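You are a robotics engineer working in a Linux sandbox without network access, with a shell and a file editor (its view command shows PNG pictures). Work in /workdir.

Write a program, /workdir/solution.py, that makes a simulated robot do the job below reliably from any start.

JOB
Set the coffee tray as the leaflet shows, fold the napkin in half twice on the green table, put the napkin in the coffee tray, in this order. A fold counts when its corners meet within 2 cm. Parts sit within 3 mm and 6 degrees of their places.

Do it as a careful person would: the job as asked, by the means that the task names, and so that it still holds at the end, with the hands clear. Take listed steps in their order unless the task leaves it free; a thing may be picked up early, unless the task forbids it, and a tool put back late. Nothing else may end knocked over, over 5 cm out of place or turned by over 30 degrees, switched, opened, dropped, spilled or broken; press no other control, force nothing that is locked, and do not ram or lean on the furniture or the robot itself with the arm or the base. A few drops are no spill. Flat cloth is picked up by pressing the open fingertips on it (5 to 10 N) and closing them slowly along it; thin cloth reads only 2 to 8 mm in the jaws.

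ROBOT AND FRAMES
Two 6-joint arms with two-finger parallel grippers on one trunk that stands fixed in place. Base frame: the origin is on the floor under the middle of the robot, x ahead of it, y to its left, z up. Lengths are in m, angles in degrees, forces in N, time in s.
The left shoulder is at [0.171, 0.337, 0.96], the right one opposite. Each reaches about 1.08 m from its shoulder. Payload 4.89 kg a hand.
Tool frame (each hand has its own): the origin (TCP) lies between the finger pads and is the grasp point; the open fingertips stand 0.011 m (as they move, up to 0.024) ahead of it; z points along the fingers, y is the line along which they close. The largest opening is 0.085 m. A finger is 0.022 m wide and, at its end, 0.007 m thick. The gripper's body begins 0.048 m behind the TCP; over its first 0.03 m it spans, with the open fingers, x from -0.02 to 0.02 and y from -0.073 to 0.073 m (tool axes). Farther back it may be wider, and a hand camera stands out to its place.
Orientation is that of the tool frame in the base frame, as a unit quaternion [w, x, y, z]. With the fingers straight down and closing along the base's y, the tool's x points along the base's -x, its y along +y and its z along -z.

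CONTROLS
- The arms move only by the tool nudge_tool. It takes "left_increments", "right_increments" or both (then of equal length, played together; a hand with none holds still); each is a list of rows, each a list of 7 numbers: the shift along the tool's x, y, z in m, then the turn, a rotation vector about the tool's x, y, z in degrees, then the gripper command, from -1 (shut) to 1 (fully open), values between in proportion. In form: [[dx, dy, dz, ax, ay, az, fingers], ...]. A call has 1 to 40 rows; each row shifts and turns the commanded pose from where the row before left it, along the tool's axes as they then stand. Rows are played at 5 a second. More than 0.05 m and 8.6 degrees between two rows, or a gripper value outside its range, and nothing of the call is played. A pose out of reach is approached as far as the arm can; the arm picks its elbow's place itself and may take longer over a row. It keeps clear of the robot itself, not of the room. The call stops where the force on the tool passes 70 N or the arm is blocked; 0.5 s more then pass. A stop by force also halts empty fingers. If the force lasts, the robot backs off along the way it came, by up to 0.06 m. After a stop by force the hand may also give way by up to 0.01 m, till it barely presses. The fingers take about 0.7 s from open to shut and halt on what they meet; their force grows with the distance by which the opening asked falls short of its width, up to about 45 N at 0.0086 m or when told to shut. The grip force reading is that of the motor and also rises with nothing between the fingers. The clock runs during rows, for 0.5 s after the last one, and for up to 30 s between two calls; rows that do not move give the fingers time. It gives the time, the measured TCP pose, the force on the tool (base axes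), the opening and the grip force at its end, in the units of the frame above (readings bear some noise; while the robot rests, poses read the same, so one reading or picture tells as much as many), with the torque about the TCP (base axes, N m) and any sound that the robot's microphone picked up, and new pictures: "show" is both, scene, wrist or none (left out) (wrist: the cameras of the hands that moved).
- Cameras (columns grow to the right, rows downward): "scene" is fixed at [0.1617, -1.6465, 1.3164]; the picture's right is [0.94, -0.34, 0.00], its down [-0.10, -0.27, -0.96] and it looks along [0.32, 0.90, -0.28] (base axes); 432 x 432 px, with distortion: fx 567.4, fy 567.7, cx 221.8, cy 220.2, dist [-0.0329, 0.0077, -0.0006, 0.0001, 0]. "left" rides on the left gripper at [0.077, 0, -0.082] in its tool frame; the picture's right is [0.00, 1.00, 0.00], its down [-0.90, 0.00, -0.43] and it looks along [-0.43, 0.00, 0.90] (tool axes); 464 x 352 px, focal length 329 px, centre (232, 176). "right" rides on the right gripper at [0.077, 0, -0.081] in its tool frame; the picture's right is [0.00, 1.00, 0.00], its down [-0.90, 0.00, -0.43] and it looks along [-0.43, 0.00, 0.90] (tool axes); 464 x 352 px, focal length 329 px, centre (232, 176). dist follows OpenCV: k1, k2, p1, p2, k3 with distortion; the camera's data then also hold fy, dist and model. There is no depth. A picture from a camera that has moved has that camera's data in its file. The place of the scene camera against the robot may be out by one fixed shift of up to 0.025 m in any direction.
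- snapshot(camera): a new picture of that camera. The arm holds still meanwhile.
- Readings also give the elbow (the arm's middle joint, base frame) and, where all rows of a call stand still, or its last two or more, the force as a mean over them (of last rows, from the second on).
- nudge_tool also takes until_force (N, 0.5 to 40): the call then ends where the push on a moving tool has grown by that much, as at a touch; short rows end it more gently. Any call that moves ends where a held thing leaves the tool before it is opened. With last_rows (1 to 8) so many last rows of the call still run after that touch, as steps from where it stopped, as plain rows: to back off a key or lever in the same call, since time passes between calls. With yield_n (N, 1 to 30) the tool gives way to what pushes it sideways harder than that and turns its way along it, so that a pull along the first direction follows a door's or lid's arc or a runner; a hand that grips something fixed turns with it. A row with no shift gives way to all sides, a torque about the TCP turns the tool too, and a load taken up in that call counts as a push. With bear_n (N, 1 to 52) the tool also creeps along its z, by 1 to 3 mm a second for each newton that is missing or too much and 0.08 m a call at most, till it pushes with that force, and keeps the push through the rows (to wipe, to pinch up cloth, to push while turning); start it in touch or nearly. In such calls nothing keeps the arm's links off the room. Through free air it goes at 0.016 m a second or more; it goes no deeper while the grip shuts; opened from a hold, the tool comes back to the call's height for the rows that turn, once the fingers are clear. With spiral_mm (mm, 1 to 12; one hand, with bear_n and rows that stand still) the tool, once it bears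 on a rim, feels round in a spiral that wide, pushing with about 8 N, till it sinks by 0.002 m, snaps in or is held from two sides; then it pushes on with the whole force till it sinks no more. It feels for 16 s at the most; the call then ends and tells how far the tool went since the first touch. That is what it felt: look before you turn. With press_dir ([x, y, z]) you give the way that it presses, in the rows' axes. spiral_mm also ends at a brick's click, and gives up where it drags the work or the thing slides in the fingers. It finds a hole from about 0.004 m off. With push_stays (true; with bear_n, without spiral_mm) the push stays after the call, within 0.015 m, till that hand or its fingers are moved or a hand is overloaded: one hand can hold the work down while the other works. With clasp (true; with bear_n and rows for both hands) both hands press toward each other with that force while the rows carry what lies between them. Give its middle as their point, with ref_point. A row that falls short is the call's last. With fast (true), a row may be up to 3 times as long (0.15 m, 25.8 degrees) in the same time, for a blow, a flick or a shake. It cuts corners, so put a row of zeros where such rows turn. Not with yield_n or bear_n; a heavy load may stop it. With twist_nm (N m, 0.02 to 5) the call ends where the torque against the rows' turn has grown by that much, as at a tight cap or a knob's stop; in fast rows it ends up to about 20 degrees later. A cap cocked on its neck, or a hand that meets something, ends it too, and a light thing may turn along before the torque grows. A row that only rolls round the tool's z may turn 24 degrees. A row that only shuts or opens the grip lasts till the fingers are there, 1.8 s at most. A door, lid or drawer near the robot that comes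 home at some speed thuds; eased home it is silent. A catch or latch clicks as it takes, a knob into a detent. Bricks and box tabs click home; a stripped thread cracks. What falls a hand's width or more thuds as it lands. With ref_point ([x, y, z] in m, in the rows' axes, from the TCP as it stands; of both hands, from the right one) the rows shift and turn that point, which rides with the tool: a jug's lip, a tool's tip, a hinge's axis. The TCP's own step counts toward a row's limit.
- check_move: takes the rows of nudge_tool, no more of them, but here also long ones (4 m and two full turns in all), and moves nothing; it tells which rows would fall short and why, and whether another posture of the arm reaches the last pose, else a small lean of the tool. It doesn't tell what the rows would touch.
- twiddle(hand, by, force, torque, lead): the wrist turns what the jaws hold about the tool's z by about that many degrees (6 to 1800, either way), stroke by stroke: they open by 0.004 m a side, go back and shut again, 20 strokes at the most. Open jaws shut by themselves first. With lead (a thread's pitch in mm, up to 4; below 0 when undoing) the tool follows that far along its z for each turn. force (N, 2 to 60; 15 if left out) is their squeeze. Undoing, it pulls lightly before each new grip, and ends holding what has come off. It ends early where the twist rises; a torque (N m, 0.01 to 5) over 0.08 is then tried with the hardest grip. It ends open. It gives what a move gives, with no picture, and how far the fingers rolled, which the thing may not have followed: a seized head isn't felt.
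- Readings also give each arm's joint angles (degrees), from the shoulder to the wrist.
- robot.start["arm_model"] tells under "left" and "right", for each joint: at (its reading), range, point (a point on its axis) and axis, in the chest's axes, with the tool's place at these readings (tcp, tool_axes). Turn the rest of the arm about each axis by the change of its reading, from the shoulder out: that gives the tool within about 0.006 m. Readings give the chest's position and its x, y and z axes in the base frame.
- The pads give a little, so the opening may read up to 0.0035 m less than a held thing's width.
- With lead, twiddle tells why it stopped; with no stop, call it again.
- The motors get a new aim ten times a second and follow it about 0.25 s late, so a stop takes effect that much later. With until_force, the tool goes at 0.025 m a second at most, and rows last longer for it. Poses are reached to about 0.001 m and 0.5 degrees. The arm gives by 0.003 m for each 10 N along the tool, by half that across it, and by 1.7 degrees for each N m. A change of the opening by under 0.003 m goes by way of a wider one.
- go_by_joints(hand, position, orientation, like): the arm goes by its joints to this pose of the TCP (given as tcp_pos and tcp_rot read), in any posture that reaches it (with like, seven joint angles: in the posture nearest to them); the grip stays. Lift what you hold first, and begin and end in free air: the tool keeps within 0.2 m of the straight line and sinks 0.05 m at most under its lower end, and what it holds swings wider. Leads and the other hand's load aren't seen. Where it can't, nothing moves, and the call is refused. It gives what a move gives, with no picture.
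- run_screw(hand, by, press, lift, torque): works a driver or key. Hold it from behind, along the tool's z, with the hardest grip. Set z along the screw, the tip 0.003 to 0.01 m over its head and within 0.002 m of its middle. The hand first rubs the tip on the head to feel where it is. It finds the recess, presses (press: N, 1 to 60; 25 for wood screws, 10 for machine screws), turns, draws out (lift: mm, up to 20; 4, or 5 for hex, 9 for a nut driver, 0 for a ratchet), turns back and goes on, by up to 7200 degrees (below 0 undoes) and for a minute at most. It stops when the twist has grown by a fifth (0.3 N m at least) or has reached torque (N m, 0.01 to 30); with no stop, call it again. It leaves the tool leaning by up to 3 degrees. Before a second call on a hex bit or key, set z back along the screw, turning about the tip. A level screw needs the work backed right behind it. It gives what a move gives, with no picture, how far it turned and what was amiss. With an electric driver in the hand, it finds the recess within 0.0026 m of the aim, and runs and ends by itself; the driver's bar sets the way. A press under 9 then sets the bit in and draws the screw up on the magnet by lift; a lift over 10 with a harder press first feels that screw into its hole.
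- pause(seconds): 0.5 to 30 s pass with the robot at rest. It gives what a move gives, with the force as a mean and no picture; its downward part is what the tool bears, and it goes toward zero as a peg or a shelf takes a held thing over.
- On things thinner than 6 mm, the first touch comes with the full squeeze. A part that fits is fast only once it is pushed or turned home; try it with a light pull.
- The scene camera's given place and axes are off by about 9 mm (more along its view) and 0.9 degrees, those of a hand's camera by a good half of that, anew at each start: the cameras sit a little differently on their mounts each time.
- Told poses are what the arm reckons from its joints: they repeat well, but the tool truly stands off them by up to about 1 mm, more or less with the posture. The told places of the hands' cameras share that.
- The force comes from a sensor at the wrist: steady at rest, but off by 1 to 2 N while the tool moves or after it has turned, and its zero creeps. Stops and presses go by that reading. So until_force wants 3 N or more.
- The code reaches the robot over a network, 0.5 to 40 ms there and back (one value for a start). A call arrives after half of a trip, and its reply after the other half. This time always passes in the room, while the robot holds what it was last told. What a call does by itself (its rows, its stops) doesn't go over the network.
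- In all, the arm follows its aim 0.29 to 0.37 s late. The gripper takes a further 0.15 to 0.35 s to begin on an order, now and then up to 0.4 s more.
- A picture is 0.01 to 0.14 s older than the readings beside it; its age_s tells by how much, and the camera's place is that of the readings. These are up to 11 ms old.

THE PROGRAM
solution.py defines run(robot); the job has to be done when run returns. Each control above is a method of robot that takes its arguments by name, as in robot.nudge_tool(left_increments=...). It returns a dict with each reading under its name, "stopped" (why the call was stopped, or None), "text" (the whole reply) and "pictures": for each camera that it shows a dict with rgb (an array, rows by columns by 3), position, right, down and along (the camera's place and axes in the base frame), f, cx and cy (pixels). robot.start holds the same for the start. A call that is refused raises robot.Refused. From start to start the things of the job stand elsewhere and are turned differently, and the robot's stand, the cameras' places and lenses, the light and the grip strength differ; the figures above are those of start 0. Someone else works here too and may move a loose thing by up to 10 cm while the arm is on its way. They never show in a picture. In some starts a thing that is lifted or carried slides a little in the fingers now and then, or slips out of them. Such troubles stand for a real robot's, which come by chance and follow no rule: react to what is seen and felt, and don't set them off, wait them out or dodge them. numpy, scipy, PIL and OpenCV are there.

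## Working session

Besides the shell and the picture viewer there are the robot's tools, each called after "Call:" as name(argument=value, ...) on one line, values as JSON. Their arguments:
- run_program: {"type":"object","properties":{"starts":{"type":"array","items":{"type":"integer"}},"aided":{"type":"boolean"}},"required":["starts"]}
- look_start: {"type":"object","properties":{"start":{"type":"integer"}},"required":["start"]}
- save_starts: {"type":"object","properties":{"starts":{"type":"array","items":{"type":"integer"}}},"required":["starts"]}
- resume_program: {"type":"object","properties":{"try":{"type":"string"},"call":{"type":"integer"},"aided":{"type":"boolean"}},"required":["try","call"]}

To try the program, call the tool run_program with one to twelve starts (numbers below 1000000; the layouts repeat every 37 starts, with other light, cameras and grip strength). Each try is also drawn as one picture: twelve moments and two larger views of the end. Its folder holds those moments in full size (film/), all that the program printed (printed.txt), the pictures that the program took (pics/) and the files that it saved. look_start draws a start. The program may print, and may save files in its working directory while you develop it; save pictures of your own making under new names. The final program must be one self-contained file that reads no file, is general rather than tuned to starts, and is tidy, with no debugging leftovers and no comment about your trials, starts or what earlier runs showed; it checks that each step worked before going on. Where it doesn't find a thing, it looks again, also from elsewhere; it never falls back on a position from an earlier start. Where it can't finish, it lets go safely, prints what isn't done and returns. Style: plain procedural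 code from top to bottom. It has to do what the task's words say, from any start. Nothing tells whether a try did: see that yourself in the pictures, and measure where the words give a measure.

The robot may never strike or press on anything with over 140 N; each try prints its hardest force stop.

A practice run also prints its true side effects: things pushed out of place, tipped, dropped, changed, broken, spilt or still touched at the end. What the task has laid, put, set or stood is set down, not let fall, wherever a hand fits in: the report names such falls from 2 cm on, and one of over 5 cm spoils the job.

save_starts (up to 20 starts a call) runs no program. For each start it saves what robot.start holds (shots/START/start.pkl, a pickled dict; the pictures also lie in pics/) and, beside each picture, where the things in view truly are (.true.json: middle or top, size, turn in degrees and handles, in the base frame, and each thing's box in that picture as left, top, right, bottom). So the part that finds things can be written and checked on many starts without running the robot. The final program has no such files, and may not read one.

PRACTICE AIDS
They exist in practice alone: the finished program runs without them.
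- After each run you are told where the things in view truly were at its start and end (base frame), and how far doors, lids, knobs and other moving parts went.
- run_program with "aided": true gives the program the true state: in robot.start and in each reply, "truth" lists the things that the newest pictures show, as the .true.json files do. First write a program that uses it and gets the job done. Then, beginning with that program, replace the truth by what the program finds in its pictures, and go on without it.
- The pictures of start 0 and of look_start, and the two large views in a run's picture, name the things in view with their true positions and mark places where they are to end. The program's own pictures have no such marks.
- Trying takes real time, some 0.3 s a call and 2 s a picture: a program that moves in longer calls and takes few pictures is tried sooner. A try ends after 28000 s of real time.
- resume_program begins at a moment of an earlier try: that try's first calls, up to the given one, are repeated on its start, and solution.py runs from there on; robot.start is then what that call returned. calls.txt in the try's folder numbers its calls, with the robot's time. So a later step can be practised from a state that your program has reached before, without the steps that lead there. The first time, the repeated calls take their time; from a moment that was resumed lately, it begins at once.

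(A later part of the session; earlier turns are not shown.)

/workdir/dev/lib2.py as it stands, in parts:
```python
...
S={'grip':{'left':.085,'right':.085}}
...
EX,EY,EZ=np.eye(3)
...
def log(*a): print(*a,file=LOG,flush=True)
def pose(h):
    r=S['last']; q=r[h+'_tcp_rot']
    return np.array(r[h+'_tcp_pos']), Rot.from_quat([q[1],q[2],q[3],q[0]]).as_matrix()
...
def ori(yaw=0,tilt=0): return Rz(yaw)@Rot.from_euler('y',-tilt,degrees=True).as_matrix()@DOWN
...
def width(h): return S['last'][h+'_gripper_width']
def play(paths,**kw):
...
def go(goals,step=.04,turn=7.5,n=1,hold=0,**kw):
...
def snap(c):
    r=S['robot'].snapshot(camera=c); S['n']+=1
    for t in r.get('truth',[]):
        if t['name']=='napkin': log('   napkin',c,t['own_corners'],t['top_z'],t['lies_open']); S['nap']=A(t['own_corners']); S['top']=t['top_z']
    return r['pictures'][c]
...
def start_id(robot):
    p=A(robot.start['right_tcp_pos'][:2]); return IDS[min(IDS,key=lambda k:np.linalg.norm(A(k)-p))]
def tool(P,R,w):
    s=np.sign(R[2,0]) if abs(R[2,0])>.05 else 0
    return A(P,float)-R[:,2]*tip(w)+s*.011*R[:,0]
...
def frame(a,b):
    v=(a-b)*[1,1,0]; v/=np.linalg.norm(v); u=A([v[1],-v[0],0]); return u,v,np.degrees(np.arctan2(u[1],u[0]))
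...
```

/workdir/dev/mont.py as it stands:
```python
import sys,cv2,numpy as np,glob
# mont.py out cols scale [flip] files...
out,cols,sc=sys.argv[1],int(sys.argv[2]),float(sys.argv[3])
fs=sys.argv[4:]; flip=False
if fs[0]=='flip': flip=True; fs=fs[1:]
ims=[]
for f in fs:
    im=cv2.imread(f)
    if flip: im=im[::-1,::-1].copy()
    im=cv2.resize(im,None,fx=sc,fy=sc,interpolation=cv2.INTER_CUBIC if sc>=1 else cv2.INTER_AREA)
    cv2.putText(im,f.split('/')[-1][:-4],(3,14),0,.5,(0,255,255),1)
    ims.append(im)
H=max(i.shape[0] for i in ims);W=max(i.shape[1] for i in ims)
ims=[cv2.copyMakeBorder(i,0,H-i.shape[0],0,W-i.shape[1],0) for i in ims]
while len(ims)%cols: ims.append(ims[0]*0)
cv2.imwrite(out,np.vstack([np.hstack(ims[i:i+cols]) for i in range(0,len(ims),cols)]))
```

Call:
run_program(starts=[5,11,4,17,6,27], aided=true)

```text
start 5: the program ran to its end; ended at 122 s after 56 calls; force stops 0; side effects: none; picture: runs/015_start5/film.png
truly, at the start (base frame, m): coffee beaker middle [0.716, 0.305, 0.768], turned 140.0 degrees; coffee beaker middle [0.683, 0.422, 0.768], turned 45.0 degrees; coffee beaker middle [0.925, 0.299, 0.768], turned -42.0 degrees; sugar pot middle [0.803, 0.244, 0.763], turned 65.0 degrees; sugar pot lid middle [0.844, 0.389, 0.755], turned -82.0 degrees; milk carafe middle [0.691, 0.541, 0.783], turned 127.0 degrees; napkin middle [0.805, 0.057, 0.74], its own corners [[0.657, 0.222, 0.741], [0.641, -0.08, 0.741], [0.944, -0.101, 0.741], [0.959, 0.201, 0.741]], 100% lying open; green table top [0.935, 0.03, 0.74], turned -90.0 degrees; coffee tray top [0.791, -0.311, 0.746], turned -90.0 degrees; coffee tray middle [0.76, -0.28, 0.749], turned -90.0 degrees
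truly, at the end (base frame, m): coffee beaker middle [0.716, 0.305, 0.768], turned 140.0 degrees; coffee beaker middle [0.683, 0.422, 0.768], turned 45.0 degrees; coffee beaker middle [0.925, 0.299, 0.768], turned -42.0 degrees; sugar pot middle [0.803, 0.244, 0.763], turned 65.0 degrees; sugar pot lid middle [0.844, 0.389, 0.755], turned -82.0 degrees; milk carafe middle [0.691, 0.541, 0.783], turned 127.0 degrees; napkin middle [0.656, 0.041, 0.752], its own corners [[0.64, 0.172, 0.741], [0.661, 0.018, 0.741], [0.737, 0.066, 0.741], [0.754, 0.089, 0.741]], 32% lying open; green table top [0.935, 0.03, 0.74], turned -90.0 degrees; coffee tray top [0.791, -0.311, 0.746], turned -90.0 degrees; coffee tray middle [0.76, -0.28, 0.749], turned -90.0 degrees

start 11: the program ran to its end; ended at 121 s after 57 calls; force stops 0; side effects: none; picture: runs/015_start11/film.png
truly, at the start (base frame, m): coffee beaker middle [0.64, 0.257, 0.768], turned 98.0 degrees; coffee beaker middle [0.613, 0.377, 0.768], turned 143.0 degrees; coffee beaker middle [0.704, 0.511, 0.768], turned -69.0 degrees; sugar pot middle [0.798, 0.389, 0.763], turned -154.0 degrees; sugar pot lid middle [0.809, 0.523, 0.755], turned -113.0 degrees; milk carafe middle [0.743, 0.266, 0.783], turned 41.0 degrees; napkin middle [0.746, 0.03, 0.74], its own corners [[0.585, 0.182, 0.741], [0.594, -0.12, 0.741], [0.897, -0.116, 0.741], [0.888, 0.186, 0.741]], 100% lying open; green table top [0.935, 0.03, 0.74], turned -90.0 degrees; coffee tray top [0.791, -0.311, 0.746], turned -90.0 degrees; coffee tray middle [0.76, -0.28, 0.749], turned -90.0 degrees
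truly, at the end (base frame, m): coffee beaker middle [0.64, 0.257, 0.768], turned 98.0 degrees; coffee beaker middle [0.613, 0.377, 0.768], turned 143.0 degrees; coffee beaker middle [0.704, 0.511, 0.768], turned -69.0 degrees; sugar pot middle [0.798, 0.389, 0.763], turned -154.0 degrees; sugar pot lid middle [0.809, 0.523, 0.755], turned -113.0 degrees; milk carafe middle [0.743, 0.266, 0.783], turned 41.0 degrees; napkin middle [0.692, 0.028, 0.748], its own corners [[0.61, 0.12, 0.746], [0.691, -0.065, 0.741], [0.853, 0.086, 0.742], [0.688, 0.09, 0.753]], 40% lying open; green table top [0.935, 0.03, 0.74], turned -90.0 degrees; coffee tray middle [0.76, -0.28, 0.749], turned -90.0 degrees

start 4: the program ran to its end; ended at 79 s after 31 calls; force stops 0; side effects: ct napkin is still touched; picture: runs/015_start4/film.png
truly, at the start (base frame, m): coffee beaker middle [0.879, 0.397, 0.768], turned 55.0 degrees; coffee beaker middle [0.665, 0.362, 0.768], turned -83.0 degrees; coffee beaker middle [0.697, 0.251, 0.768], turned -93.0 degrees; sugar pot middle [0.786, 0.253, 0.763], turned 154.0 degrees; sugar pot lid middle [0.724, 0.571, 0.755], turned 120.0 degrees; milk carafe middle [0.725, 0.436, 0.783], turned -12.0 degrees; napkin middle [0.768, 0.038, 0.74], its own corners [[0.599, 0.182, 0.741], [0.624, -0.12, 0.741], [0.927, -0.1, 0.741], [0.902, 0.201, 0.741]], 100% lying open; coffee tray top [0.791, -0.311, 0.746], turned -90.0 degrees; coffee tray middle [0.76, -0.28, 0.749], turned -90.0 degrees
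truly, at the end (base frame, m): coffee beaker middle [0.879, 0.397, 0.768], turned 55.0 degrees; coffee beaker middle [0.665, 0.362, 0.768], turned -83.0 degrees; coffee beaker middle [0.697, 0.251, 0.768], turned -93.0 degrees; sugar pot middle [0.786, 0.253, 0.763], turned 154.0 degrees; sugar pot lid middle [0.724, 0.571, 0.755], turned 120.0 degrees; milk carafe middle [0.725, 0.436, 0.783], turned -12.0 degrees; napkin middle [0.72, 0.028, 0.755], its own corners [[0.654, 0.103, 0.741], [0.647, -0.02, 0.741], [0.817, 0.112, 0.741], [0.729, 0.087, 0.764]], 29% lying open; green table top [0.935, 0.03, 0.74], turned -90.0 degrees; coffee tray top [0.791, -0.311, 0.746], turned -90.0 degrees; coffee tray middle [0.76, -0.28, 0.749], turned -90.0 degrees; leaflet middle [1.067, 0.204, 0.873], turned -85.0 degrees

start 17: the program ran to its end; ended at 130 s after 59 calls; force stops 0; side effects: ct napkin is still touched; picture: runs/015_start17/film.png
truly, at the start (base frame, m): coffee beaker middle [0.673, 0.361, 0.768], turned 173.0 degrees; coffee beaker middle [0.914, 0.311, 0.768], turned -24.0 degrees; coffee beaker middle [0.779, 0.413, 0.768], turned 6.0 degrees; sugar pot middle [0.791, 0.557, 0.763], turned -179.0 degrees; sugar pot lid middle [0.697, 0.588, 0.755], turned -37.0 degrees; milk carafe middle [0.781, 0.331, 0.783], turned 75.0 degrees; napkin middle [0.787, 0.087, 0.74], its own corners [[0.627, 0.241, 0.741], [0.633, -0.061, 0.741], [0.937, -0.061, 0.741], [0.931, 0.241, 0.741]], 100% lying open; green table top [0.935, 0.08, 0.74], turned -90.0 degrees; coffee tray top [0.791, -0.261, 0.746], turned -90.0 degrees; coffee tray middle [0.76, -0.23, 0.749], turned -90.0 degrees
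truly, at the end (base frame, m): coffee beaker middle [0.673, 0.361, 0.768], turned 173.0 degrees; coffee beaker middle [0.914, 0.311, 0.768], turned -24.0 degrees; coffee beaker middle [0.779, 0.413, 0.768], turned 6.0 degrees; sugar pot middle [0.791, 0.557, 0.763], turned -179.0 degrees; sugar pot lid middle [0.697, 0.588, 0.755], turned -37.0 degrees; milk carafe middle [0.781, 0.331, 0.783], turned 75.0 degrees; napkin middle [0.761, -0.126, 0.973], its own corners [[0.856, -0.09, 1.018], [0.83, -0.121, 0.99], [0.806, -0.117, 0.996], [0.815, -0.131, 1.002]], 13% lying open; green table top [0.935, 0.08, 0.74], turned -90.0 degrees; coffee tray top [0.791, -0.261, 0.746], turned -90.0 degrees; coffee tray middle [0.76, -0.23, 0.749], turned -90.0 degrees; leaflet middle [1.098, 0.109, 0.873], turned -98.0 degrees

start 6: the program ran to its end; ended at 66 s after 28 calls; force stops 0; side effects: ct napkin is still touched; picture: runs/015_start6/film.png
truly, at the start (base frame, m): coffee beaker middle [0.766, 0.453, 0.768], turned -93.0 degrees; coffee beaker middle [0.768, 0.21, 0.768], turned 80.0 degrees; coffee beaker middle [0.66, 0.215, 0.768], turned -172.0 degrees; sugar pot middle [0.944, 0.26, 0.763], turned -73.0 degrees; sugar pot lid middle [0.642, 0.415, 0.755], turned 172.0 degrees; milk carafe middle [0.821, 0.334, 0.783], turned 144.0 degrees; napkin middle [0.758, -0.018, 0.74], its own corners [[0.598, 0.136, 0.741], [0.604, -0.167, 0.741], [0.908, -0.166, 0.741], [0.902, 0.137, 0.741]], 100% lying open; green table top [0.935, -0.02, 0.74], turned -90.0 degrees; coffee tray top [0.791, -0.361, 0.746], turned -90.0 degrees; coffee tray middle [0.76, -0.33, 0.749], turned -90.0 degrees
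truly, at the end (base frame, m): coffee beaker middle [0.766, 0.453, 0.768], turned -93.0 degrees; coffee beaker middle [0.768, 0.21, 0.768], turned 80.0 degrees; coffee beaker middle [0.66, 0.215, 0.768], turned -172.0 degrees; sugar pot middle [0.944, 0.26, 0.763], turned -73.0 degrees; sugar pot lid middle [0.642, 0.415, 0.755], turned 172.0 degrees; milk carafe middle [0.821, 0.334, 0.783], turned 144.0 degrees; napkin middle [0.693, 0.016, 0.751], its own corners [[0.755, 0.104, 0.741], [0.736, 0.065, 0.74], [0.759, 0.072, 0.741], [0.747, 0.1, 0.743]], 25% lying open; green table top [0.935, -0.02, 0.74], turned -90.0 degrees; coffee tray top [0.791, -0.361, 0.746], turned -90.0 degrees; coffee tray middle [0.76, -0.33, 0.749], turned -90.0 degrees; leaflet middle [1.13, -0.038, 0.873], turned -81.0 degrees

start 27: the program ran to its end; ended at 138 s after 65 calls; force stops 0; side effects: ct napkin is still touched; picture: runs/015_start27/film.png
truly, at the start (base frame, m): coffee beaker middle [0.646, 0.304, 0.768], turned 40.0 degrees; coffee beaker middle [0.578, 0.2, 0.768], turned -154.0 degrees; coffee beaker middle [0.846, 0.221, 0.768], turned -107.0 degrees; sugar pot middle [0.906, 0.362, 0.763], turned -23.0 degrees; sugar pot lid middle [0.811, 0.364, 0.755], turned 43.0 degrees; milk carafe middle [0.696, 0.195, 0.783], turned 172.0 degrees; napkin middle [0.759, 0.014, 0.74], its own corners [[0.592, 0.159, 0.741], [0.613, -0.142, 0.741], [0.917, -0.126, 0.741], [0.895, 0.176, 0.741]], 100% lying open; green table top [0.935, -0.02, 0.74], turned -90.0 degrees; coffee tray middle [0.76, -0.33, 0.749], turned -90.0 degrees
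truly, at the end (base frame, m): coffee beaker middle [0.646, 0.304, 0.768], turned 40.0 degrees; coffee beaker middle [0.578, 0.2, 0.768], turned -154.0 degrees; coffee beaker middle [0.846, 0.221, 0.768], turned -107.0 degrees; sugar pot middle [0.906, 0.362, 0.763], turned -23.0 degrees; sugar pot lid middle [0.811, 0.364, 0.755], turned 43.0 degrees; milk carafe middle [0.696, 0.195, 0.783], turned 172.0 degrees; napkin middle [0.777, -0.262, 0.925], its own corners [[0.853, -0.27, 0.98], [0.851, -0.268, 0.966], [0.798, -0.342, 0.837], [0.849, -0.265, 0.995]], 13% lying open; green table top [0.935, -0.02, 0.74], turned -90.0 degrees; coffee tray top [0.791, -0.361, 0.746], turned -90.0 degrees; coffee tray middle [0.76, -0.33, 0.749], turned -90.0 degrees
```

```bash
cd /workdir; L="5 4 11 6 17 27"; for s in $L; do echo == $s; grep -e RES -e stop runs/015_start$s/log.txt | cut -c1-170 | head -16; done; python3 dev/mont.py dev/m.png 6 0.55 flip $(for k in 2 3 5; do for s in $L; do ls runs/015_start$s/pics/*right.png | grep -v 000_ | head -$k | tail -1; done; done)
```

```text
== 5
RES fold1 [ -1. -26.   2.] [ -4. -38.   1.]
RES pinched 282 x [1, 18, -19, -1] y [143, -124, -138, 119] z [0, 0, 0, 1] 0.784
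RES hang 139 x [-51, 10, 5, 37] y [85, -40, -42, -4] z [-7, -7, -6, 19] 0.9
RES fold2 148 x [-51, -34, 33, 51] y [87, -60, -25, -1] z [0, 0, 0, 0] 0.779
RES vjog 5 153 x [-50, -38, 34, 53] y [89, -64, -25, -1] z [0, 0, 0, 0] 0.778
RES vjog 18 155 x [-53, -39, 37, 56] y [89, -65, -23, 0] z [0, 0, 0, 0] 0.778
RES vjog 30 156 x [-60, -38, 40, 57] y [85, -68, -20, 4] z [0, 0, 0, 0] 0.779
RES jogged 155 x [-58, -37, 39, 56] y [86, -68, -20, 3] z [0, 0, 0, 0] 0.778
RES ERR RuntimeError('short') ['    return play({h:[(p+(p1-p)*t,R@Rot.from_rotvec(rv*t).as_matrix(),w0+(w-w0)*t) for t in [*(np.arange(1,n+1)/n)]+[1]*hold] for h,(p,R,w0,
== 4
stopped stopped in row 3 (right hand): the held thing left the tool; the comma
RES fold1 [  9. -38.   0.] [251.  14.   0.]
RES pinched 249 x [-31, -97, 141, -12] y [109, -112, -71, 74] z [-4, -4, -4, 12] 0.779
RES hang 190 x [-64, -59, 101, 21] y [44, -95, 7, 45] z [-2, -11, -6, 20] 0.904
RES ERR RuntimeError('short') ['    return play({h:[(p+(p1-p)*t,R@Rot.from_rotvec(rv*t).as_matrix(),w0+(w-w0)*t) for t in [*(np.arange(1,n+1)/n)]+[1]*hold] for h,(p,R,w0,
== 11
stopped stopped in row 3 (right hand): the held thing left the tool; the comma
RES fold1 [ -6. -15.   1.] [267.  -8.   0.]
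stopped stopped in row 2 (left hand): the held thing left the tool; the comman
RES pinched 250 x [3, -114, 136, -27] y [97, -104, -89, 95] z [0, 0, 0, 0] 0.78
RES hang 239 x [-64, -50, 124, -10] y [76, -132, 32, 25] z [-11, -11, -1, 21] 0.899
RES fold2 222 x [-94, -10, 124, -21] y [65, -115, 24, 25] z [-3, -6, -6, 14] 0.773
RES vjog 5 231 x [-95, -14, 131, -23] y [66, -115, 19, 30] z [-4, -7, 7, 3] 0.773
RES vjog 18 241 x [-103, -6, 136, -26] y [60, -115, 27, 29] z [-2, -6, 4, 3] 0.772
RES vjog 30 246 x [-100, -19, 143, -22] y [64, -122, 24, 33] z [-2, -8, 8, 3] 0.77
RES jogged 245 x [-100, -19, 143, -22] y [62, -123, 28, 32] z [0, -5, -4, 7] 0.77
RES ERR RuntimeError('short') ['    return play({h:[(p+(p1-p)*t,R@Rot.from_rotvec(rv*t).as_matrix(),w0+(w-w0)*t) for t in [*(np.arange(1,n+1)/n)]+[1]*hold] for h,(p,R,w0,
== 6
RES fold1 [ 0. -7.  1.] [ 3. -6.  0.]
RES pinched 260 x [2, -2, 0, 0] y [131, -126, -129, 124] z [-1, -1, 0, 0] 0.768
RES hang 41 x [8, -1, 1, -6] y [18, -20, -19, 20] z [-3, -1, 2, 3] 0.906
RES ERR RuntimeError('short') ['    return play({h:[(p+(p1-p)*t,R@Rot.from_rotvec(rv*t).as_matrix(),w0+(w-w0)*t) for t in [*(np.arange(1,n+1)/n)]+[1]*hold] for h,(p,R,w0,
== 17
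RES fold1 [-2. -6.  1.] [ 3. -5.  1.]
RES pinched 259 x [-5, 7, 8, -10] y [129, -128, -129, 129] z [-1, -1, 0, 0] 0.766
RES hang 96 x [-43, 4, 30, 10] y [42, -42, -19, 20] z [-6, -6, 2, 12] 0.904
RES fold2 68 x [-32, -12, 22, 22] y [30, -12, -11, -7] z [0, 0, 0, 2] 0.765
RES vjog 5 69 x [-28, -12, 17, 22] y [34, -9, -17, -8] z [0, 0, 0, 0] 0.77
RES vjog 18 69 x [-26, -11, 15, 24] y [36, -8, -20, -7] z [0, -1, 0, -1] 0.77
RES vjog 30 68 x [-20, -21, 17, 25] y [36, -9, -21, -8] z [-1, -1, 1, -1] 0.772
RES jogged 68 x [-20, -21, 17, 25] y [36, -9, -21, -8] z [-1, -1, 2, -1] 0.769
RES width 0.0068
RES gripped 53 x [-2, -5, -1, 9] y [36, -5, -17, -14] z [5, -3, -2, 1] 0.776
RES ERR RuntimeError('short') ['    return play({h:[(p+(p1-p)*t,R@Rot.from_rotvec(rv*t).as_matrix(),w0+(w-w0)*t) for t in [*(np.arange(1,n+1)/n)]+[1]*hold] for h,(p,R,w0,
== 27
RES fold1 [ 0. -7.  1.] [ 1. -7.  0.]
RES pinched 259 x [0, 0, 0, -1] y [133, -122, -126, 116] z [-1, -1, 0, 0] 0.768
RES hang 30 x [6, -7, -6, 7] y [9, 0, -14, 6] z [-4, -5, -5, 13] 0.9
RES fold2 19 x [9, -9, -7, 8] y [6, 4, -5, -5] z [0, 0, 0, 2] 0.761
RES vjog 5 21 x [7, -10, -6, 9] y [3, 4, -3, -5] z [2, -1, -1, 1] 0.757
RES vjog 18 21 x [6, -10, -5, 8] y [2, 5, -1, -5] z [1, -1, -1, 0] 0.758
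RES vjog 30 22 x [5, -10, -6, 10] y [2, 4, -2, -6] z [1, -1, -1, -1] 0.759
RES jogged 22 x [6, -10, -6, 10] y [2, 4, -2, -6] z [1, -1, -1, -1] 0.761
RES width 0.0029
RES gripped 31 x [5, 1, 0, -6] y [4, 2, -5, 0] z [3, -4, -15, 15] 0.777
RES hang2 178 x [13, 10, -33, 9] y [16, 18, -54, 21] z [35, 21, -106, 50] 1.033
RES ERR RuntimeError('short') ['    return play({h:[(p+(p1-p)*t,R@Rot.from_rotvec(rv*t).as_matrix(),w0+(w-w0)*t) for t in [*(np.arange(1,n+1)/n)]+[1]*hold] for h,(p,R,w0,
```

View /workdir/dev/m.png

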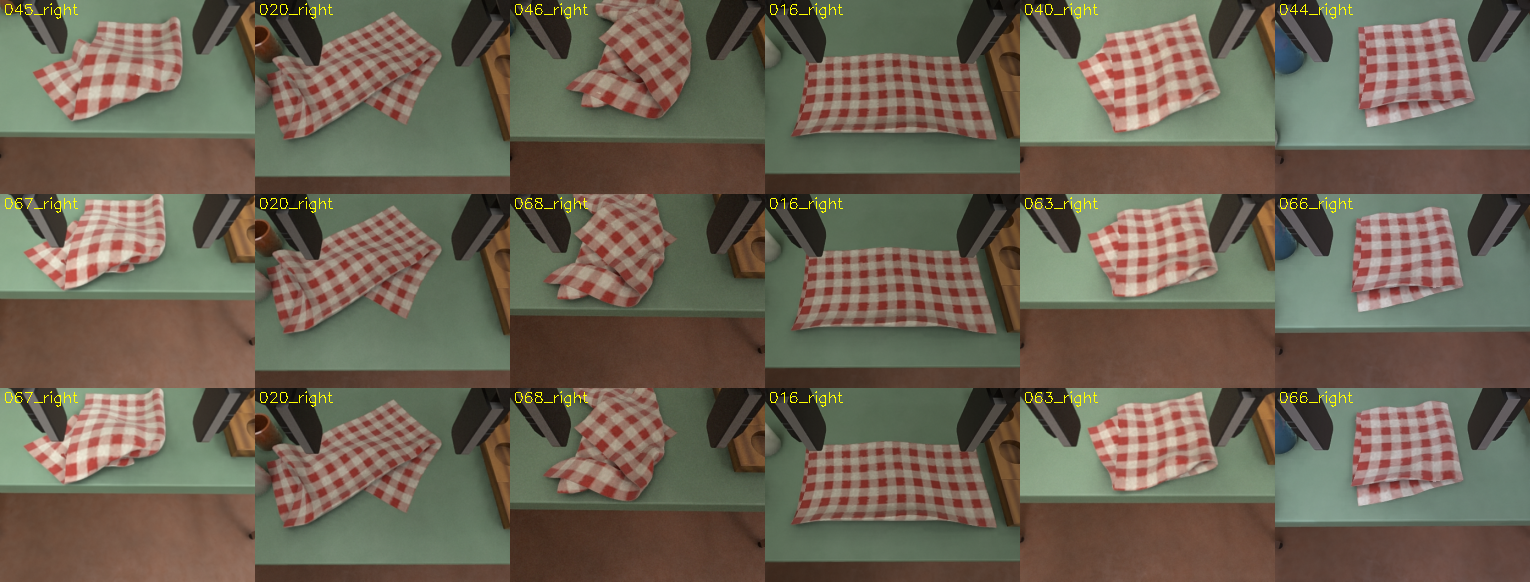

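```bash
cd /workdir; for s in 4 11 5 6; do echo == $s; head -16 runs/015_start$s/log.txt | tail -12 | sed 's/\[[^]]*\] -> //' | cut -c1-110; done; for s in 4 6; do grep -B1 ERR runs/015_start$s/log.txt | head -1 | cut -c1-150; done
```

```text
== 4
  #3 8.2 left [0.7518, 0.1768, 0.76] [0.4, -0.1, 7.8] 0.0607 2.1 
  #3 8.2 right [0.7749, -0.095, 0.7596] [0.6, -2.1, 10.1] 0.0617 4.9 
  #4 19.7 left [0.7526, 0.1765, 0.7654] [2.9, -2.3, 7.6] 0.004 4.1 
  #4 19.7 right [0.7756, -0.0944, 0.7654] [1.7, -1.4, 8.4] 0.0053 5.0 
  #5 21.3 left [0.7525, 0.1766, 0.7654] [2.5, -1.9, 5.6] 0.004 4.1 
  #5 21.3 right [0.7758, -0.0946, 0.7654] [2.0, -0.3, 4.9] 0.005 3.9 
  #6 22.8 left [0.7525, 0.1766, 0.7654] [2.6, -1.9, 5.7] 0.004 4.4 
  #6 22.8 right [0.7757, -0.0946, 0.7654] [3.0, -0.5, 2.7] 0.005 4.0 
  #7 24.3 left [0.7523, 0.1768, 0.7654] [2.2, -1.1, 2.8] 0.002 37.1 
  #7 24.3 right [0.7757, -0.0945, 0.7654] [3.4, -0.6, 2.9] 0.005 3.8 
width [0.002, 0.005]
stopped stopped in row 3 (right hand): the held thing left the tool; the comma
== 11
  #3 9.1 left [0.7367, 0.1685, 0.7597] [-1.5, -2.4, 7.4] 0.0612 2.5 
  #3 9.1 right [0.7459, -0.1025, 0.7596] [-1.8, 1.2, 7.4] 0.0612 2.0 
  #4 21.3 left [0.7377, 0.1686, 0.7653] [0.8, -2.8, 8.1] 0.0031 4.3 
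  #4 21.3 right [0.7456, -0.1023, 0.7652] [-1.9, 1.6, 7.8] 0.0055 4.2 
  #5 22.8 left [0.7375, 0.1686, 0.7653] [0.6, -3.0, 5.8] 0.0031 4.8 
  #5 22.8 right [0.7456, -0.1023, 0.7652] [-1.8, 1.6, 7.9] 0.0055 4.4 
  #6 24.2 left [0.7376, 0.1687, 0.7653] [-1.4, -2.4, 5.6] 0.0024 3.9 
  #6 24.2 right [0.7458, -0.1023, 0.7652] [-1.0, 1.7, 5.6] 0.0053 3.8 
  #7 25.6 left [0.7374, 0.1684, 0.7654] [-0.1, -2.0, 3.0] 0.0024 3.3 
  #7 25.6 right [0.7457, -0.1024, 0.7652] [-0.9, 1.6, 3.9] 0.0053 3.0 
width [0.0024, 0.0053]
stopped stopped in row 3 (right hand): the held thing left the tool; the comma
== 5
  #3 7.6 left [0.8081, 0.1969, 0.7598] [-0.7, 3.5, 8.4] 0.0612 2.5 
  #3 7.6 right [0.7934, -0.075, 0.7595] [0.8, 1.3, 7.8] 0.0608 3.0 
  #4 20.1 left [0.8088, 0.1963, 0.7655] [1.3, 2.6, 7.8] 0.0052 3.7 
  #4 20.1 right [0.7946, -0.075, 0.7649] [1.8, 3.7, 7.9] 0.002 26.4 
  #5 21.6 left [0.8088, 0.1963, 0.7655] [1.2, 2.7, 7.7] 0.0052 3.3 
  #5 21.6 right [0.7946, -0.075, 0.7649] [1.7, 3.7, 7.9] 0.002 27.1 
  #6 23.0 left [0.8086, 0.1962, 0.7655] [2.1, 3.0, 5.9] 0.0052 3.5 
  #6 23.0 right [0.7946, -0.0749, 0.7649] [2.0, 2.1, 6.0] 0.002 27.2 
  #7 24.5 left [0.8085, 0.1961, 0.7655] [2.2, 3.1, 4.4] 0.0052 3.5 
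  #7 24.5 right [0.7944, -0.0753, 0.7649] [2.4, 3.5, 4.6] 0.002 26.9 
width [0.0052, 0.002]
  #8 26.9 left [0.8074, 0.197, 0.9021] [1.0, 2.7, -1.5] 0.002 26.6 
== 6
  #3 7.4 left [0.7504, 0.1214, 0.76] [-2.5, -1.1, 8.4] 0.0607 1.3 
  #3 7.4 right [0.7564, -0.1517, 0.7602] [-7.1, -4.1, 7.6] 0.0601 1.3 
  #4 14.1 left [0.7506, 0.1216, 0.7651] [-0.6, -3.5, 7.3] 0.002 33.5 
  #4 14.1 right [0.7562, -0.1514, 0.7653] [-5.8, -3.8, 7.7] 0.002 33.6 
width [0.002, 0.002]
  #5 16.3 left [0.7501, 0.1214, 0.9007] [-1.3, -2.1, -0.4] 0.002 33.9 
  #5 16.3 right [0.7564, -0.152, 0.9011] [-6.1, -3.6, 0.0] 0.002 34.0 
  #6 18.4 left [0.8097, 0.121, 0.9043] [-1.1, -2.0, -0.2] 0.002 33.5 
  #6 18.4 right [0.8098, -0.1514, 0.9039] [-6.5, -3.0, 0.5] 0.002 33.4 
  #7 22.9 left [0.6293, 0.1212, 0.7737] [0.6, -2.0, -0.2] 0.002 34.0 
  #7 22.9 right [0.6296, -0.151, 0.7736] [-5.4, -2.3, 0.9] 0.002 33.0 
  #8 24.3 left [0.6293, 0.1212, 0.7737] [0.5, -2.4, -0.1] 0.0249 0.0 
  #31 79.0 left [ 0.7602 -0.0615  0.8288] -> [0.7592, -0.0248, 0.7844] [0.2, -2.0, -0.9] 0.0248 0.1 SHORT
  #28 66.4 left [ 0.755  -0.0841  0.8229] -> [0.755, -0.0441, 0.773] [-2.3, 0.4, 0.1] 0.0249 0.1 SHORT
```

```bash
cd /workdir; cat dev/lib2.py > solution.py; cat >> solution.py <<'EOF'
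def main(robot):
    s=start_id(robot)
    f,ins={4:(8,.015),11:(8,.015),5:(5,.015),20:(8,.006),9:(13,.015),21:(8,.027)}[s]
    w=.06
    for rep in range(4):
        NL,NR,FR,FL=S['nap']; u,v,yaw=frame(NL+FL,NR+FR)
        spec={'left':((NL+FL)/2-v*ins,ori(yaw+90),w),'right':((NR+FR)/2+v*ins,ori(yaw-90),w)}
        go({h:(tool([*P[:2],.78],R,w),R,w) for h,(P,R,w) in spec.items()},hold=1)
        go({h:(tool([*P[:2],.744],R,w),R,w) for h,(P,R,w) in spec.items()},step=.02,hold=1)
        t0=go({h:(None,None,None) for h in spec},n=5,bear_n=f)['time']
        for k in range(3):
            ws={h:min(w,width(h)) for h in spec}; n=max(1,int(max(ws.values())/.005+.3))
            r=play({h:[(*pose(h),ws[h]*max(0,1-(i+1)/n)) for i in range(n)] for h in spec},bear_n=f)
            if not r['stopped']: break
        st=lambda: [(width(h),S['last'][h+'_grasp_force']) for h in spec]
        a=st(); t1=r['time']
        snap('left'); snap('right'); c=S['nap']; top=S['top']
        go({h:(pose(h)[0]+EZ*(.0003*f+.0007),None,0) for h in spec},hold=4); b=st()
        go({h:(pose(h)[0]+EZ*.012,None,0) for h in spec},step=.003,hold=1); d=st()
        log('RES %.1f'%(t1-t0),'gather',round(303-1000*np.linalg.norm(c[3]-c[0])),round(303-1000*np.linalg.norm(c[2]-c[1])),top,a,b,d)
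        go({h:(tool([*P[:2],.743],R,0),R,0) for h,(P,R,w) in spec.items()},step=.005,hold=1)
        go({h:(None,None,None) for h in spec},n=3,bear_n=4)
        play({h:[(*pose(h),ww) for ww in np.linspace(.006,.066,11)] for h in spec},bear_n=4)
        go({h:(pose(h)[0]+EZ*.03,None,None) for h in spec})
        snap('scene'); c=S['nap']
        log('RES    rest',round(303-1000*np.linalg.norm(c[3]-c[0])),round(303-1000*np.linalg.norm(c[2]-c[1])),S['top'])
EOF
```

```text
(no output)
```

Call:
run_program(starts=[4,11,5,20,9,21], aided=true)

```text
start 4: the program ran to its end; ended at 117 s after 52 calls; force stops 0; side effects: none; picture: runs/016_start4/film.png
truly, at the start (base frame, m): coffee beaker middle [0.879, 0.397, 0.768], turned 55.0 degrees; coffee beaker middle [0.665, 0.362, 0.768], turned -83.0 degrees; coffee beaker middle [0.697, 0.251, 0.768], turned -93.0 degrees; sugar pot middle [0.786, 0.253, 0.763], turned 154.0 degrees; sugar pot lid middle [0.724, 0.571, 0.755], turned 120.0 degrees; milk carafe middle [0.725, 0.436, 0.783], turned -12.0 degrees; napkin middle [0.768, 0.038, 0.74], its own corners [[0.599, 0.182, 0.741], [0.624, -0.12, 0.741], [0.927, -0.1, 0.741], [0.902, 0.201, 0.741]], 100% lying open; coffee tray top [0.791, -0.311, 0.746], turned -90.0 degrees; coffee tray middle [0.76, -0.28, 0.749], turned -90.0 degrees
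truly, at the end (base frame, m): coffee beaker middle [0.665, 0.362, 0.768], turned -83.0 degrees; coffee beaker middle [0.697, 0.251, 0.768], turned -93.0 degrees; sugar pot middle [0.786, 0.253, 0.763], turned 154.0 degrees; sugar pot lid middle [0.724, 0.571, 0.755], turned 120.0 degrees; milk carafe middle [0.725, 0.436, 0.783], turned -12.0 degrees; napkin middle [0.764, 0.037, 0.741], its own corners [[0.617, 0.181, 0.741], [0.63, -0.121, 0.741], [0.931, -0.086, 0.741], [0.859, 0.208, 0.741]], 94% lying open; coffee tray top [0.791, -0.311, 0.746], turned -90.0 degrees; coffee tray middle [0.76, -0.28, 0.749], turned -90.0 degrees; leaflet middle [1.067, 0.204, 0.873], turned -85.0 degrees

start 11: the program ran to its end; ended at 111 s after 52 calls; force stops 0; side effects: none; picture: runs/016_start11/film.png
truly, at the start (base frame, m): coffee beaker middle [0.64, 0.257, 0.768], turned 98.0 degrees; coffee beaker middle [0.613, 0.377, 0.768], turned 143.0 degrees; coffee beaker middle [0.704, 0.511, 0.768], turned -69.0 degrees; sugar pot middle [0.798, 0.389, 0.763], turned -154.0 degrees; sugar pot lid middle [0.809, 0.523, 0.755], turned -113.0 degrees; milk carafe middle [0.743, 0.266, 0.783], turned 41.0 degrees; napkin middle [0.746, 0.03, 0.74], its own corners [[0.585, 0.182, 0.741], [0.594, -0.12, 0.741], [0.897, -0.116, 0.741], [0.888, 0.186, 0.741]], 100% lying open; green table top [0.935, 0.03, 0.74], turned -90.0 degrees; coffee tray top [0.791, -0.311, 0.746], turned -90.0 degrees; coffee tray middle [0.76, -0.28, 0.749], turned -90.0 degrees
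truly, at the end (base frame, m): coffee beaker middle [0.64, 0.257, 0.768], turned 98.0 degrees; coffee beaker middle [0.613, 0.377, 0.768], turned 143.0 degrees; coffee beaker middle [0.704, 0.511, 0.768], turned -69.0 degrees; sugar pot middle [0.798, 0.389, 0.763], turned -154.0 degrees; sugar pot lid middle [0.809, 0.523, 0.755], turned -113.0 degrees; milk carafe middle [0.743, 0.266, 0.783], turned 41.0 degrees; napkin middle [0.736, 0.034, 0.741], its own corners [[0.59, 0.187, 0.741], [0.59, -0.114, 0.741], [0.89, -0.104, 0.741], [0.855, 0.193, 0.741]], 97% lying open; green table top [0.935, 0.03, 0.74], turned -90.0 degrees; coffee tray middle [0.76, -0.28, 0.749], turned -90.0 degrees; leaflet middle [1.125, 0.105, 0.873], turned -89.0 degrees

start 5: the program ran to its end; ended at 109 s after 52 calls; force stops 0; side effects: none; picture: runs/016_start5/film.png
truly, at the start (base frame, m): coffee beaker middle [0.716, 0.305, 0.768], turned 140.0 degrees; coffee beaker middle [0.683, 0.422, 0.768], turned 45.0 degrees; coffee beaker middle [0.925, 0.299, 0.768], turned -42.0 degrees; sugar pot middle [0.803, 0.244, 0.763], turned 65.0 degrees; sugar pot lid middle [0.844, 0.389, 0.755], turned -82.0 degrees; milk carafe middle [0.691, 0.541, 0.783], turned 127.0 degrees; napkin middle [0.805, 0.057, 0.74], its own corners [[0.657, 0.222, 0.741], [0.641, -0.08, 0.741], [0.944, -0.101, 0.741], [0.959, 0.201, 0.741]], 100% lying open; green table top [0.935, 0.03, 0.74], turned -90.0 degrees; coffee tray top [0.791, -0.311, 0.746], turned -90.0 degrees; coffee tray middle [0.76, -0.28, 0.749], turned -90.0 degrees
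truly, at the end (base frame, m): coffee beaker middle [0.716, 0.305, 0.768], turned 140.0 degrees; coffee beaker middle [0.683, 0.422, 0.768], turned 45.0 degrees; coffee beaker middle [0.925, 0.299, 0.768], turned -42.0 degrees; sugar pot middle [0.803, 0.244, 0.763], turned 65.0 degrees; sugar pot lid middle [0.844, 0.389, 0.755], turned -82.0 degrees; milk carafe middle [0.691, 0.541, 0.783], turned 127.0 degrees; napkin middle [0.8, 0.057, 0.741], its own corners [[0.655, 0.223, 0.741], [0.639, -0.08, 0.741], [0.938, -0.102, 0.741], [0.952, 0.199, 0.741]], 100% lying open; green table top [0.935, 0.03, 0.74], turned -90.0 degrees; coffee tray middle [0.76, -0.28, 0.749], turned -90.0 degrees; leaflet middle [1.158, 0.065, 0.873], turned -94.0 degrees

start 20: the program ran to its end; ended at 128 s after 52 calls; force stops 0; side effects: none; picture: runs/016_start20/film.png
truly, at the start (base frame, m): coffee beaker middle [0.864, 0.248, 0.768], turned 139.0 degrees; coffee beaker middle [0.665, 0.444, 0.768], turned -169.0 degrees; coffee beaker middle [0.75, 0.464, 0.768], turned 158.0 degrees; sugar pot middle [0.669, 0.292, 0.763], turned 75.0 degrees; sugar pot lid middle [0.781, 0.244, 0.755], turned 24.0 degrees; milk carafe middle [0.852, 0.388, 0.783], turned -55.0 degrees; napkin middle [0.789, 0.029, 0.74], its own corners [[0.627, 0.18, 0.741], [0.638, -0.122, 0.741], [0.941, -0.117, 0.741], [0.93, 0.186, 0.741]], 100% lying open; green table top [0.935, 0.03, 0.74], turned -90.0 degrees; coffee tray top [0.791, -0.311, 0.746], turned -90.0 degrees; coffee tray middle [0.76, -0.28, 0.749], turned -90.0 degrees
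truly, at the end (base frame, m): coffee beaker middle [0.864, 0.248, 0.768], turned 139.0 degrees; coffee beaker middle [0.665, 0.444, 0.768], turned -169.0 degrees; coffee beaker middle [0.75, 0.464, 0.768], turned 158.0 degrees; sugar pot middle [0.669, 0.292, 0.763], turned 75.0 degrees; sugar pot lid middle [0.781, 0.244, 0.755], turned 24.0 degrees; milk carafe middle [0.852, 0.388, 0.783], turned -55.0 degrees; napkin middle [0.799, 0.023, 0.743], its own corners [[0.644, 0.167, 0.741], [0.701, -0.129, 0.741], [0.902, -0.135, 0.741], [0.942, 0.163, 0.741]], 87% lying open; green table top [0.935, 0.03, 0.74], turned -90.0 degrees; coffee tray middle [0.76, -0.28, 0.749], turned -90.0 degrees; leaflet middle [1.114, -0.019, 0.873], turned -107.0 degrees

start 9: the program ran to its end; ended at 119 s after 53 calls; force stops 0; side effects: none; picture: runs/016_start9/film.png
truly, at the start (base frame, m): coffee beaker middle [0.642, 0.37, 0.768], turned -168.0 degrees; coffee beaker middle [0.714, 0.285, 0.768], turned 173.0 degrees; coffee beaker middle [0.733, 0.206, 0.768], turned 114.0 degrees; sugar pot middle [0.854, 0.248, 0.763], turned 171.0 degrees; sugar pot lid middle [0.765, 0.455, 0.755], turned 45.0 degrees; milk carafe middle [0.869, 0.414, 0.783], turned -48.0 degrees; napkin middle [0.786, 0.004, 0.74], its own corners [[0.622, 0.154, 0.741], [0.636, -0.148, 0.741], [0.94, -0.14, 0.741], [0.926, 0.162, 0.741]], 100% lying open; green table top [0.935, -0.02, 0.74], turned -90.0 degrees; coffee tray top [0.791, -0.361, 0.746], turned -90.0 degrees; coffee tray middle [0.76, -0.33, 0.749], turned -90.0 degrees
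truly, at the end (base frame, m): coffee beaker middle [0.642, 0.37, 0.768], turned -168.0 degrees; coffee beaker middle [0.714, 0.285, 0.768], turned 173.0 degrees; coffee beaker middle [0.733, 0.206, 0.768], turned 114.0 degrees; sugar pot middle [0.854, 0.248, 0.763], turned 171.0 degrees; sugar pot lid middle [0.765, 0.455, 0.755], turned 45.0 degrees; milk carafe middle [0.869, 0.414, 0.783], turned -48.0 degrees; napkin middle [0.782, 0.003, 0.741], its own corners [[0.621, 0.15, 0.741], [0.641, -0.15, 0.741], [0.935, -0.138, 0.741], [0.914, 0.161, 0.741]], 100% lying open; coffee tray top [0.791, -0.361, 0.746], turned -90.0 degrees; coffee tray middle [0.76, -0.33, 0.749], turned -90.0 degrees; leaflet middle [1.083, 0.137, 0.873], turned -84.0 degrees

start 21: the program ran to its end; ended at 109 s after 52 calls; force stops 0; side effects: none; picture: runs/016_start21/film.png
truly, at the start (base frame, m): coffee beaker middle [0.757, 0.416, 0.768], turned 123.0 degrees; coffee beaker middle [0.623, 0.264, 0.768], turned 176.0 degrees; coffee beaker middle [0.729, 0.527, 0.768], turned -159.0 degrees; sugar pot middle [0.875, 0.366, 0.763], turned 179.0 degrees; sugar pot lid middle [0.936, 0.513, 0.755], turned -81.0 degrees; milk carafe middle [0.766, 0.311, 0.783], turned 138.0 degrees; napkin middle [0.819, 0.059, 0.741], its own corners [[0.641, 0.19, 0.741], [0.688, -0.109, 0.741], [0.988, -0.066, 0.742], [0.942, 0.231, 0.741]], 100% lying open; green table top [0.935, 0.03, 0.74], turned -90.0 degrees; coffee tray top [0.791, -0.311, 0.746], turned -90.0 degrees; coffee tray middle [0.76, -0.28, 0.749], turned -90.0 degrees
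truly, at the end (base frame, m): napkin middle [0.802, 0.048, 0.744], its own corners [[0.699, 0.197, 0.741], [0.707, -0.099, 0.741], [0.934, -0.077, 0.741], [0.858, 0.213, 0.741]], 69% lying open; coffee tray top [0.791, -0.311, 0.746], turned -90.0 degrees; coffee tray middle [0.76, -0.28, 0.749], turned -90.0 degrees; leaflet middle [1.071, 0.166, 0.873], turned -92.0 degrees
```

```bash
cd /workdir; L="4 11 5 20 9 21"; for s in $L; do echo == $s; grep -e RES -e stop runs/016_start$s/log.txt | cut -c1-170 | head -16; done; cat > dev/crop.py <<'EOF'
import sys,cv2,numpy as np
cols=int(sys.argv[1]); x0,y0,x1,y1=map(int,sys.argv[2].split(',')); sc=float(sys.argv[3])
ims=[cv2.resize(cv2.imread(f)[y0:y1,x0:x1][::-1,::-1],None,fx=sc,fy=sc,interpolation=cv2.INTER_CUBIC) for f in sys.argv[4:]]
while len(ims)%cols: ims.append(ims[0]*0)
cv2.imwrite('/workdir/dev/m.png',np.vstack([np.hstack(ims[i:i+cols]) for i in range(0,len(ims),cols)]))
EOF
python3 dev/crop.py 8 132,130,332,290 0.95 $(for s in $L; do ls runs/016_start$s/pics/*.png | grep -v -e 000_ -e scene; done)
```

```text
== 4
RES 10.3 gather 47 47 0.759 [(0.002, 36.6), (0.004, 5.0)] [(0.002, 36.6), (0.004, 4.4)] [(0.002, 36.4), (0.002, 37.6)]
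stopped stopped in row 1 (right hand): the held thing left the tool; the comma
RES    rest 11 2 0.749
RES 10.3 gather 65 47 0.768 [(0.0017, 37.2), (0.005, 7.3)] [(0.0017, 36.8), (0.0043, 4.8)] [(0.0017, 36.6), (0.002, 36.8)]
stopped stopped in row 1 (right hand): the held thing left the tool; the comma
RES    rest 14 4 0.75
RES 10.9 gather 64 48 0.768 [(0.0017, 36.8), (0.004, 4.3)] [(0.0017, 36.5), (0.004, 4.1)] [(0.0017, 36.7), (0.002, 37.6)]
RES    rest 29 2 0.757
RES 8.6 gather 73 47 0.769 [(0.0007, 36.9), (0.0043, 7.4)] [(0.0007, 36.7), (0.0043, 7.2)] [(0.0007, 36.0), (0.002, 37.0)]
RES    rest 59 0 0.759
== 11
RES 10.1 gather 53 47 0.759 [(0.0048, 4.0), (0.0041, 3.4)] [(0.0019, 23.4), (0.0036, 3.3)] [(0.0019, 22.6), (0.0019, 23.3)]
RES    rest 4 3 0.745
RES 8.0 gather 47 46 0.759 [(0.0019, 23.1), (0.0043, 2.6)] [(0.0019, 22.9), (0.0019, 23.2)] [(0.0019, 22.7), (0.0019, 22.9)]
RES    rest 4 3 0.746
RES 8.2 gather 83 48 0.772 [(0.0019, 22.4), (0.0048, 4.3)] [(0.0019, 22.7), (0.0043, 3.3)] [(0.0019, 22.3), (0.0019, 22.5)]
RES    rest 36 1 0.759
RES 8.8 gather 95 46 0.774 [(0.0031, 2.4), (0.006, 4.0)] [(0.0019, 23.7), (0.0019, 23.1)] [(0.0019, 23.4), (0.0019, 22.9)]
RES    rest 38 3 0.757
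== 5
RES 10.5 gather 47 44 0.759 [(0.0056, 4.1), (0.002, 26.3)] [(0.002, 26.6), (0.002, 26.9)] [(0.002, 26.7), (0.002, 27.0)]
RES    rest 4 1 0.744
RES 9.6 gather 47 45 0.759 [(0.0056, 3.5), (0.002, 27.0)] [(0.0052, 3.2), (0.002, 26.5)] [(0.002, 26.8), (0.002, 27.1)]
RES    rest 5 3 0.747
RES 10.9 gather 49 46 0.759 [(0.002, 27.6), (0.002, 27.0)] [(0.002, 26.3), (0.002, 26.6)] [(0.002, 26.4), (0.002, 27.2)]
RES    rest 5 3 0.746
RES 12.1 gather 49 46 0.759 [(0.002, 26.9), (0.002, 26.8)] [(0.002, 27.1), (0.002, 26.7)] [(0.002, 26.9), (0.002, 27.0)]
RES    rest 5 3 0.745
== 20
RES 8.4 gather 70 45 0.768 [(0.0029, 3.9), (0.002, 32.9)] [(0.0023, 3.5), (0.002, 32.9)] [(0.0023, 3.3), (0.002, 32.9)]
RES    rest 6 22 0.757
RES 15.2 gather 61 85 0.776 [(0.0017, 32.5), (0.002, 32.4)] [(0.0017, 33.0), (0.002, 33.0)] [(0.0017, 32.8), (0.002, 32.8)]
RES    rest 9 49 0.758
RES 8.2 gather 56 127 0.772 [(0.0035, 7.2), (0.0023, 32.8)] [(0.0032, 5.8), (0.0023, 33.2)] [(0.0017, 32.3), (0.002, 32.9)]
RES    rest 1 74 0.76
RES 11.9 gather 46 124 0.771 [(0.002, 32.8), (0.0017, 33.0)] [(0.002, 32.6), (0.0017, 32.9)] [(0.002, 32.3), (0.0017, 32.6)]
RES    rest 5 102 0.764
== 9
stopped stopped in row 4 (left hand): the held thing left the tool; the comman
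RES 12.1 gather 51 47 0.759 [(0.0019, 21.6), (0.0024, 5.1)] [(0.0019, 21.9), (0.0024, 4.7)] [(0.0019, 21.7), (0.0024, 4.4)]
RES    rest 6 3 0.745
RES 12.2 gather 49 47 0.759 [(0.0059, 6.1), (0.0035, 4.0)] [(0.0049, 2.3), (0.0019, 21.4)] [(0.0019, 21.8), (0.0019, 21.7)]
RES    rest 7 4 0.746
RES 8.2 gather 52 46 0.759 [(0.0065, 5.9), (0.0019, 22.0)] [(0.0049, 2.3), (0.0019, 22.0)] [(0.0019, 21.7), (0.0019, 22.0)]
RES    rest 8 5 0.747
RES 9.4 gather 47 49 0.759 [(0.0019, 21.4), (0.0043, 4.1)] [(0.0019, 21.8), (0.0019, 21.6)] [(0.0019, 22.1), (0.0019, 22.2)]
RES    rest 10 9 0.75
== 21
RES 8.9 gather 45 69 0.758 [(0.002, 34.7), (0.002, 34.2)] [(0.002, 34.7), (0.002, 34.8)] [(0.002, 34.8), (0.002, 34.7)]
RES    rest 42 30 0.758
RES 8.9 gather 83 114 0.776 [(0.002, 34.3), (0.0024, 34.9)] [(0.002, 34.6), (0.0024, 34.7)] [(0.002, 35.2), (0.0024, 34.9)]
RES    rest 80 62 0.767
RES 10.9 gather 126 82 0.772 [(0.002, 35.0), (0.0024, 15.2)] [(0.002, 35.2), (0.0024, 14.7)] [(0.002, 34.6), (0.0024, 15.4)]
RES    rest 121 59 0.765
RES 10.5 gather 189 95 0.779 [(0.0044, 9.2), (0.0024, 34.4)] [(0.0044, 9.5), (0.0024, 34.7)] [(0.0044, 9.2), (0.0024, 34.4)]
RES    rest 143 75 0.776
```

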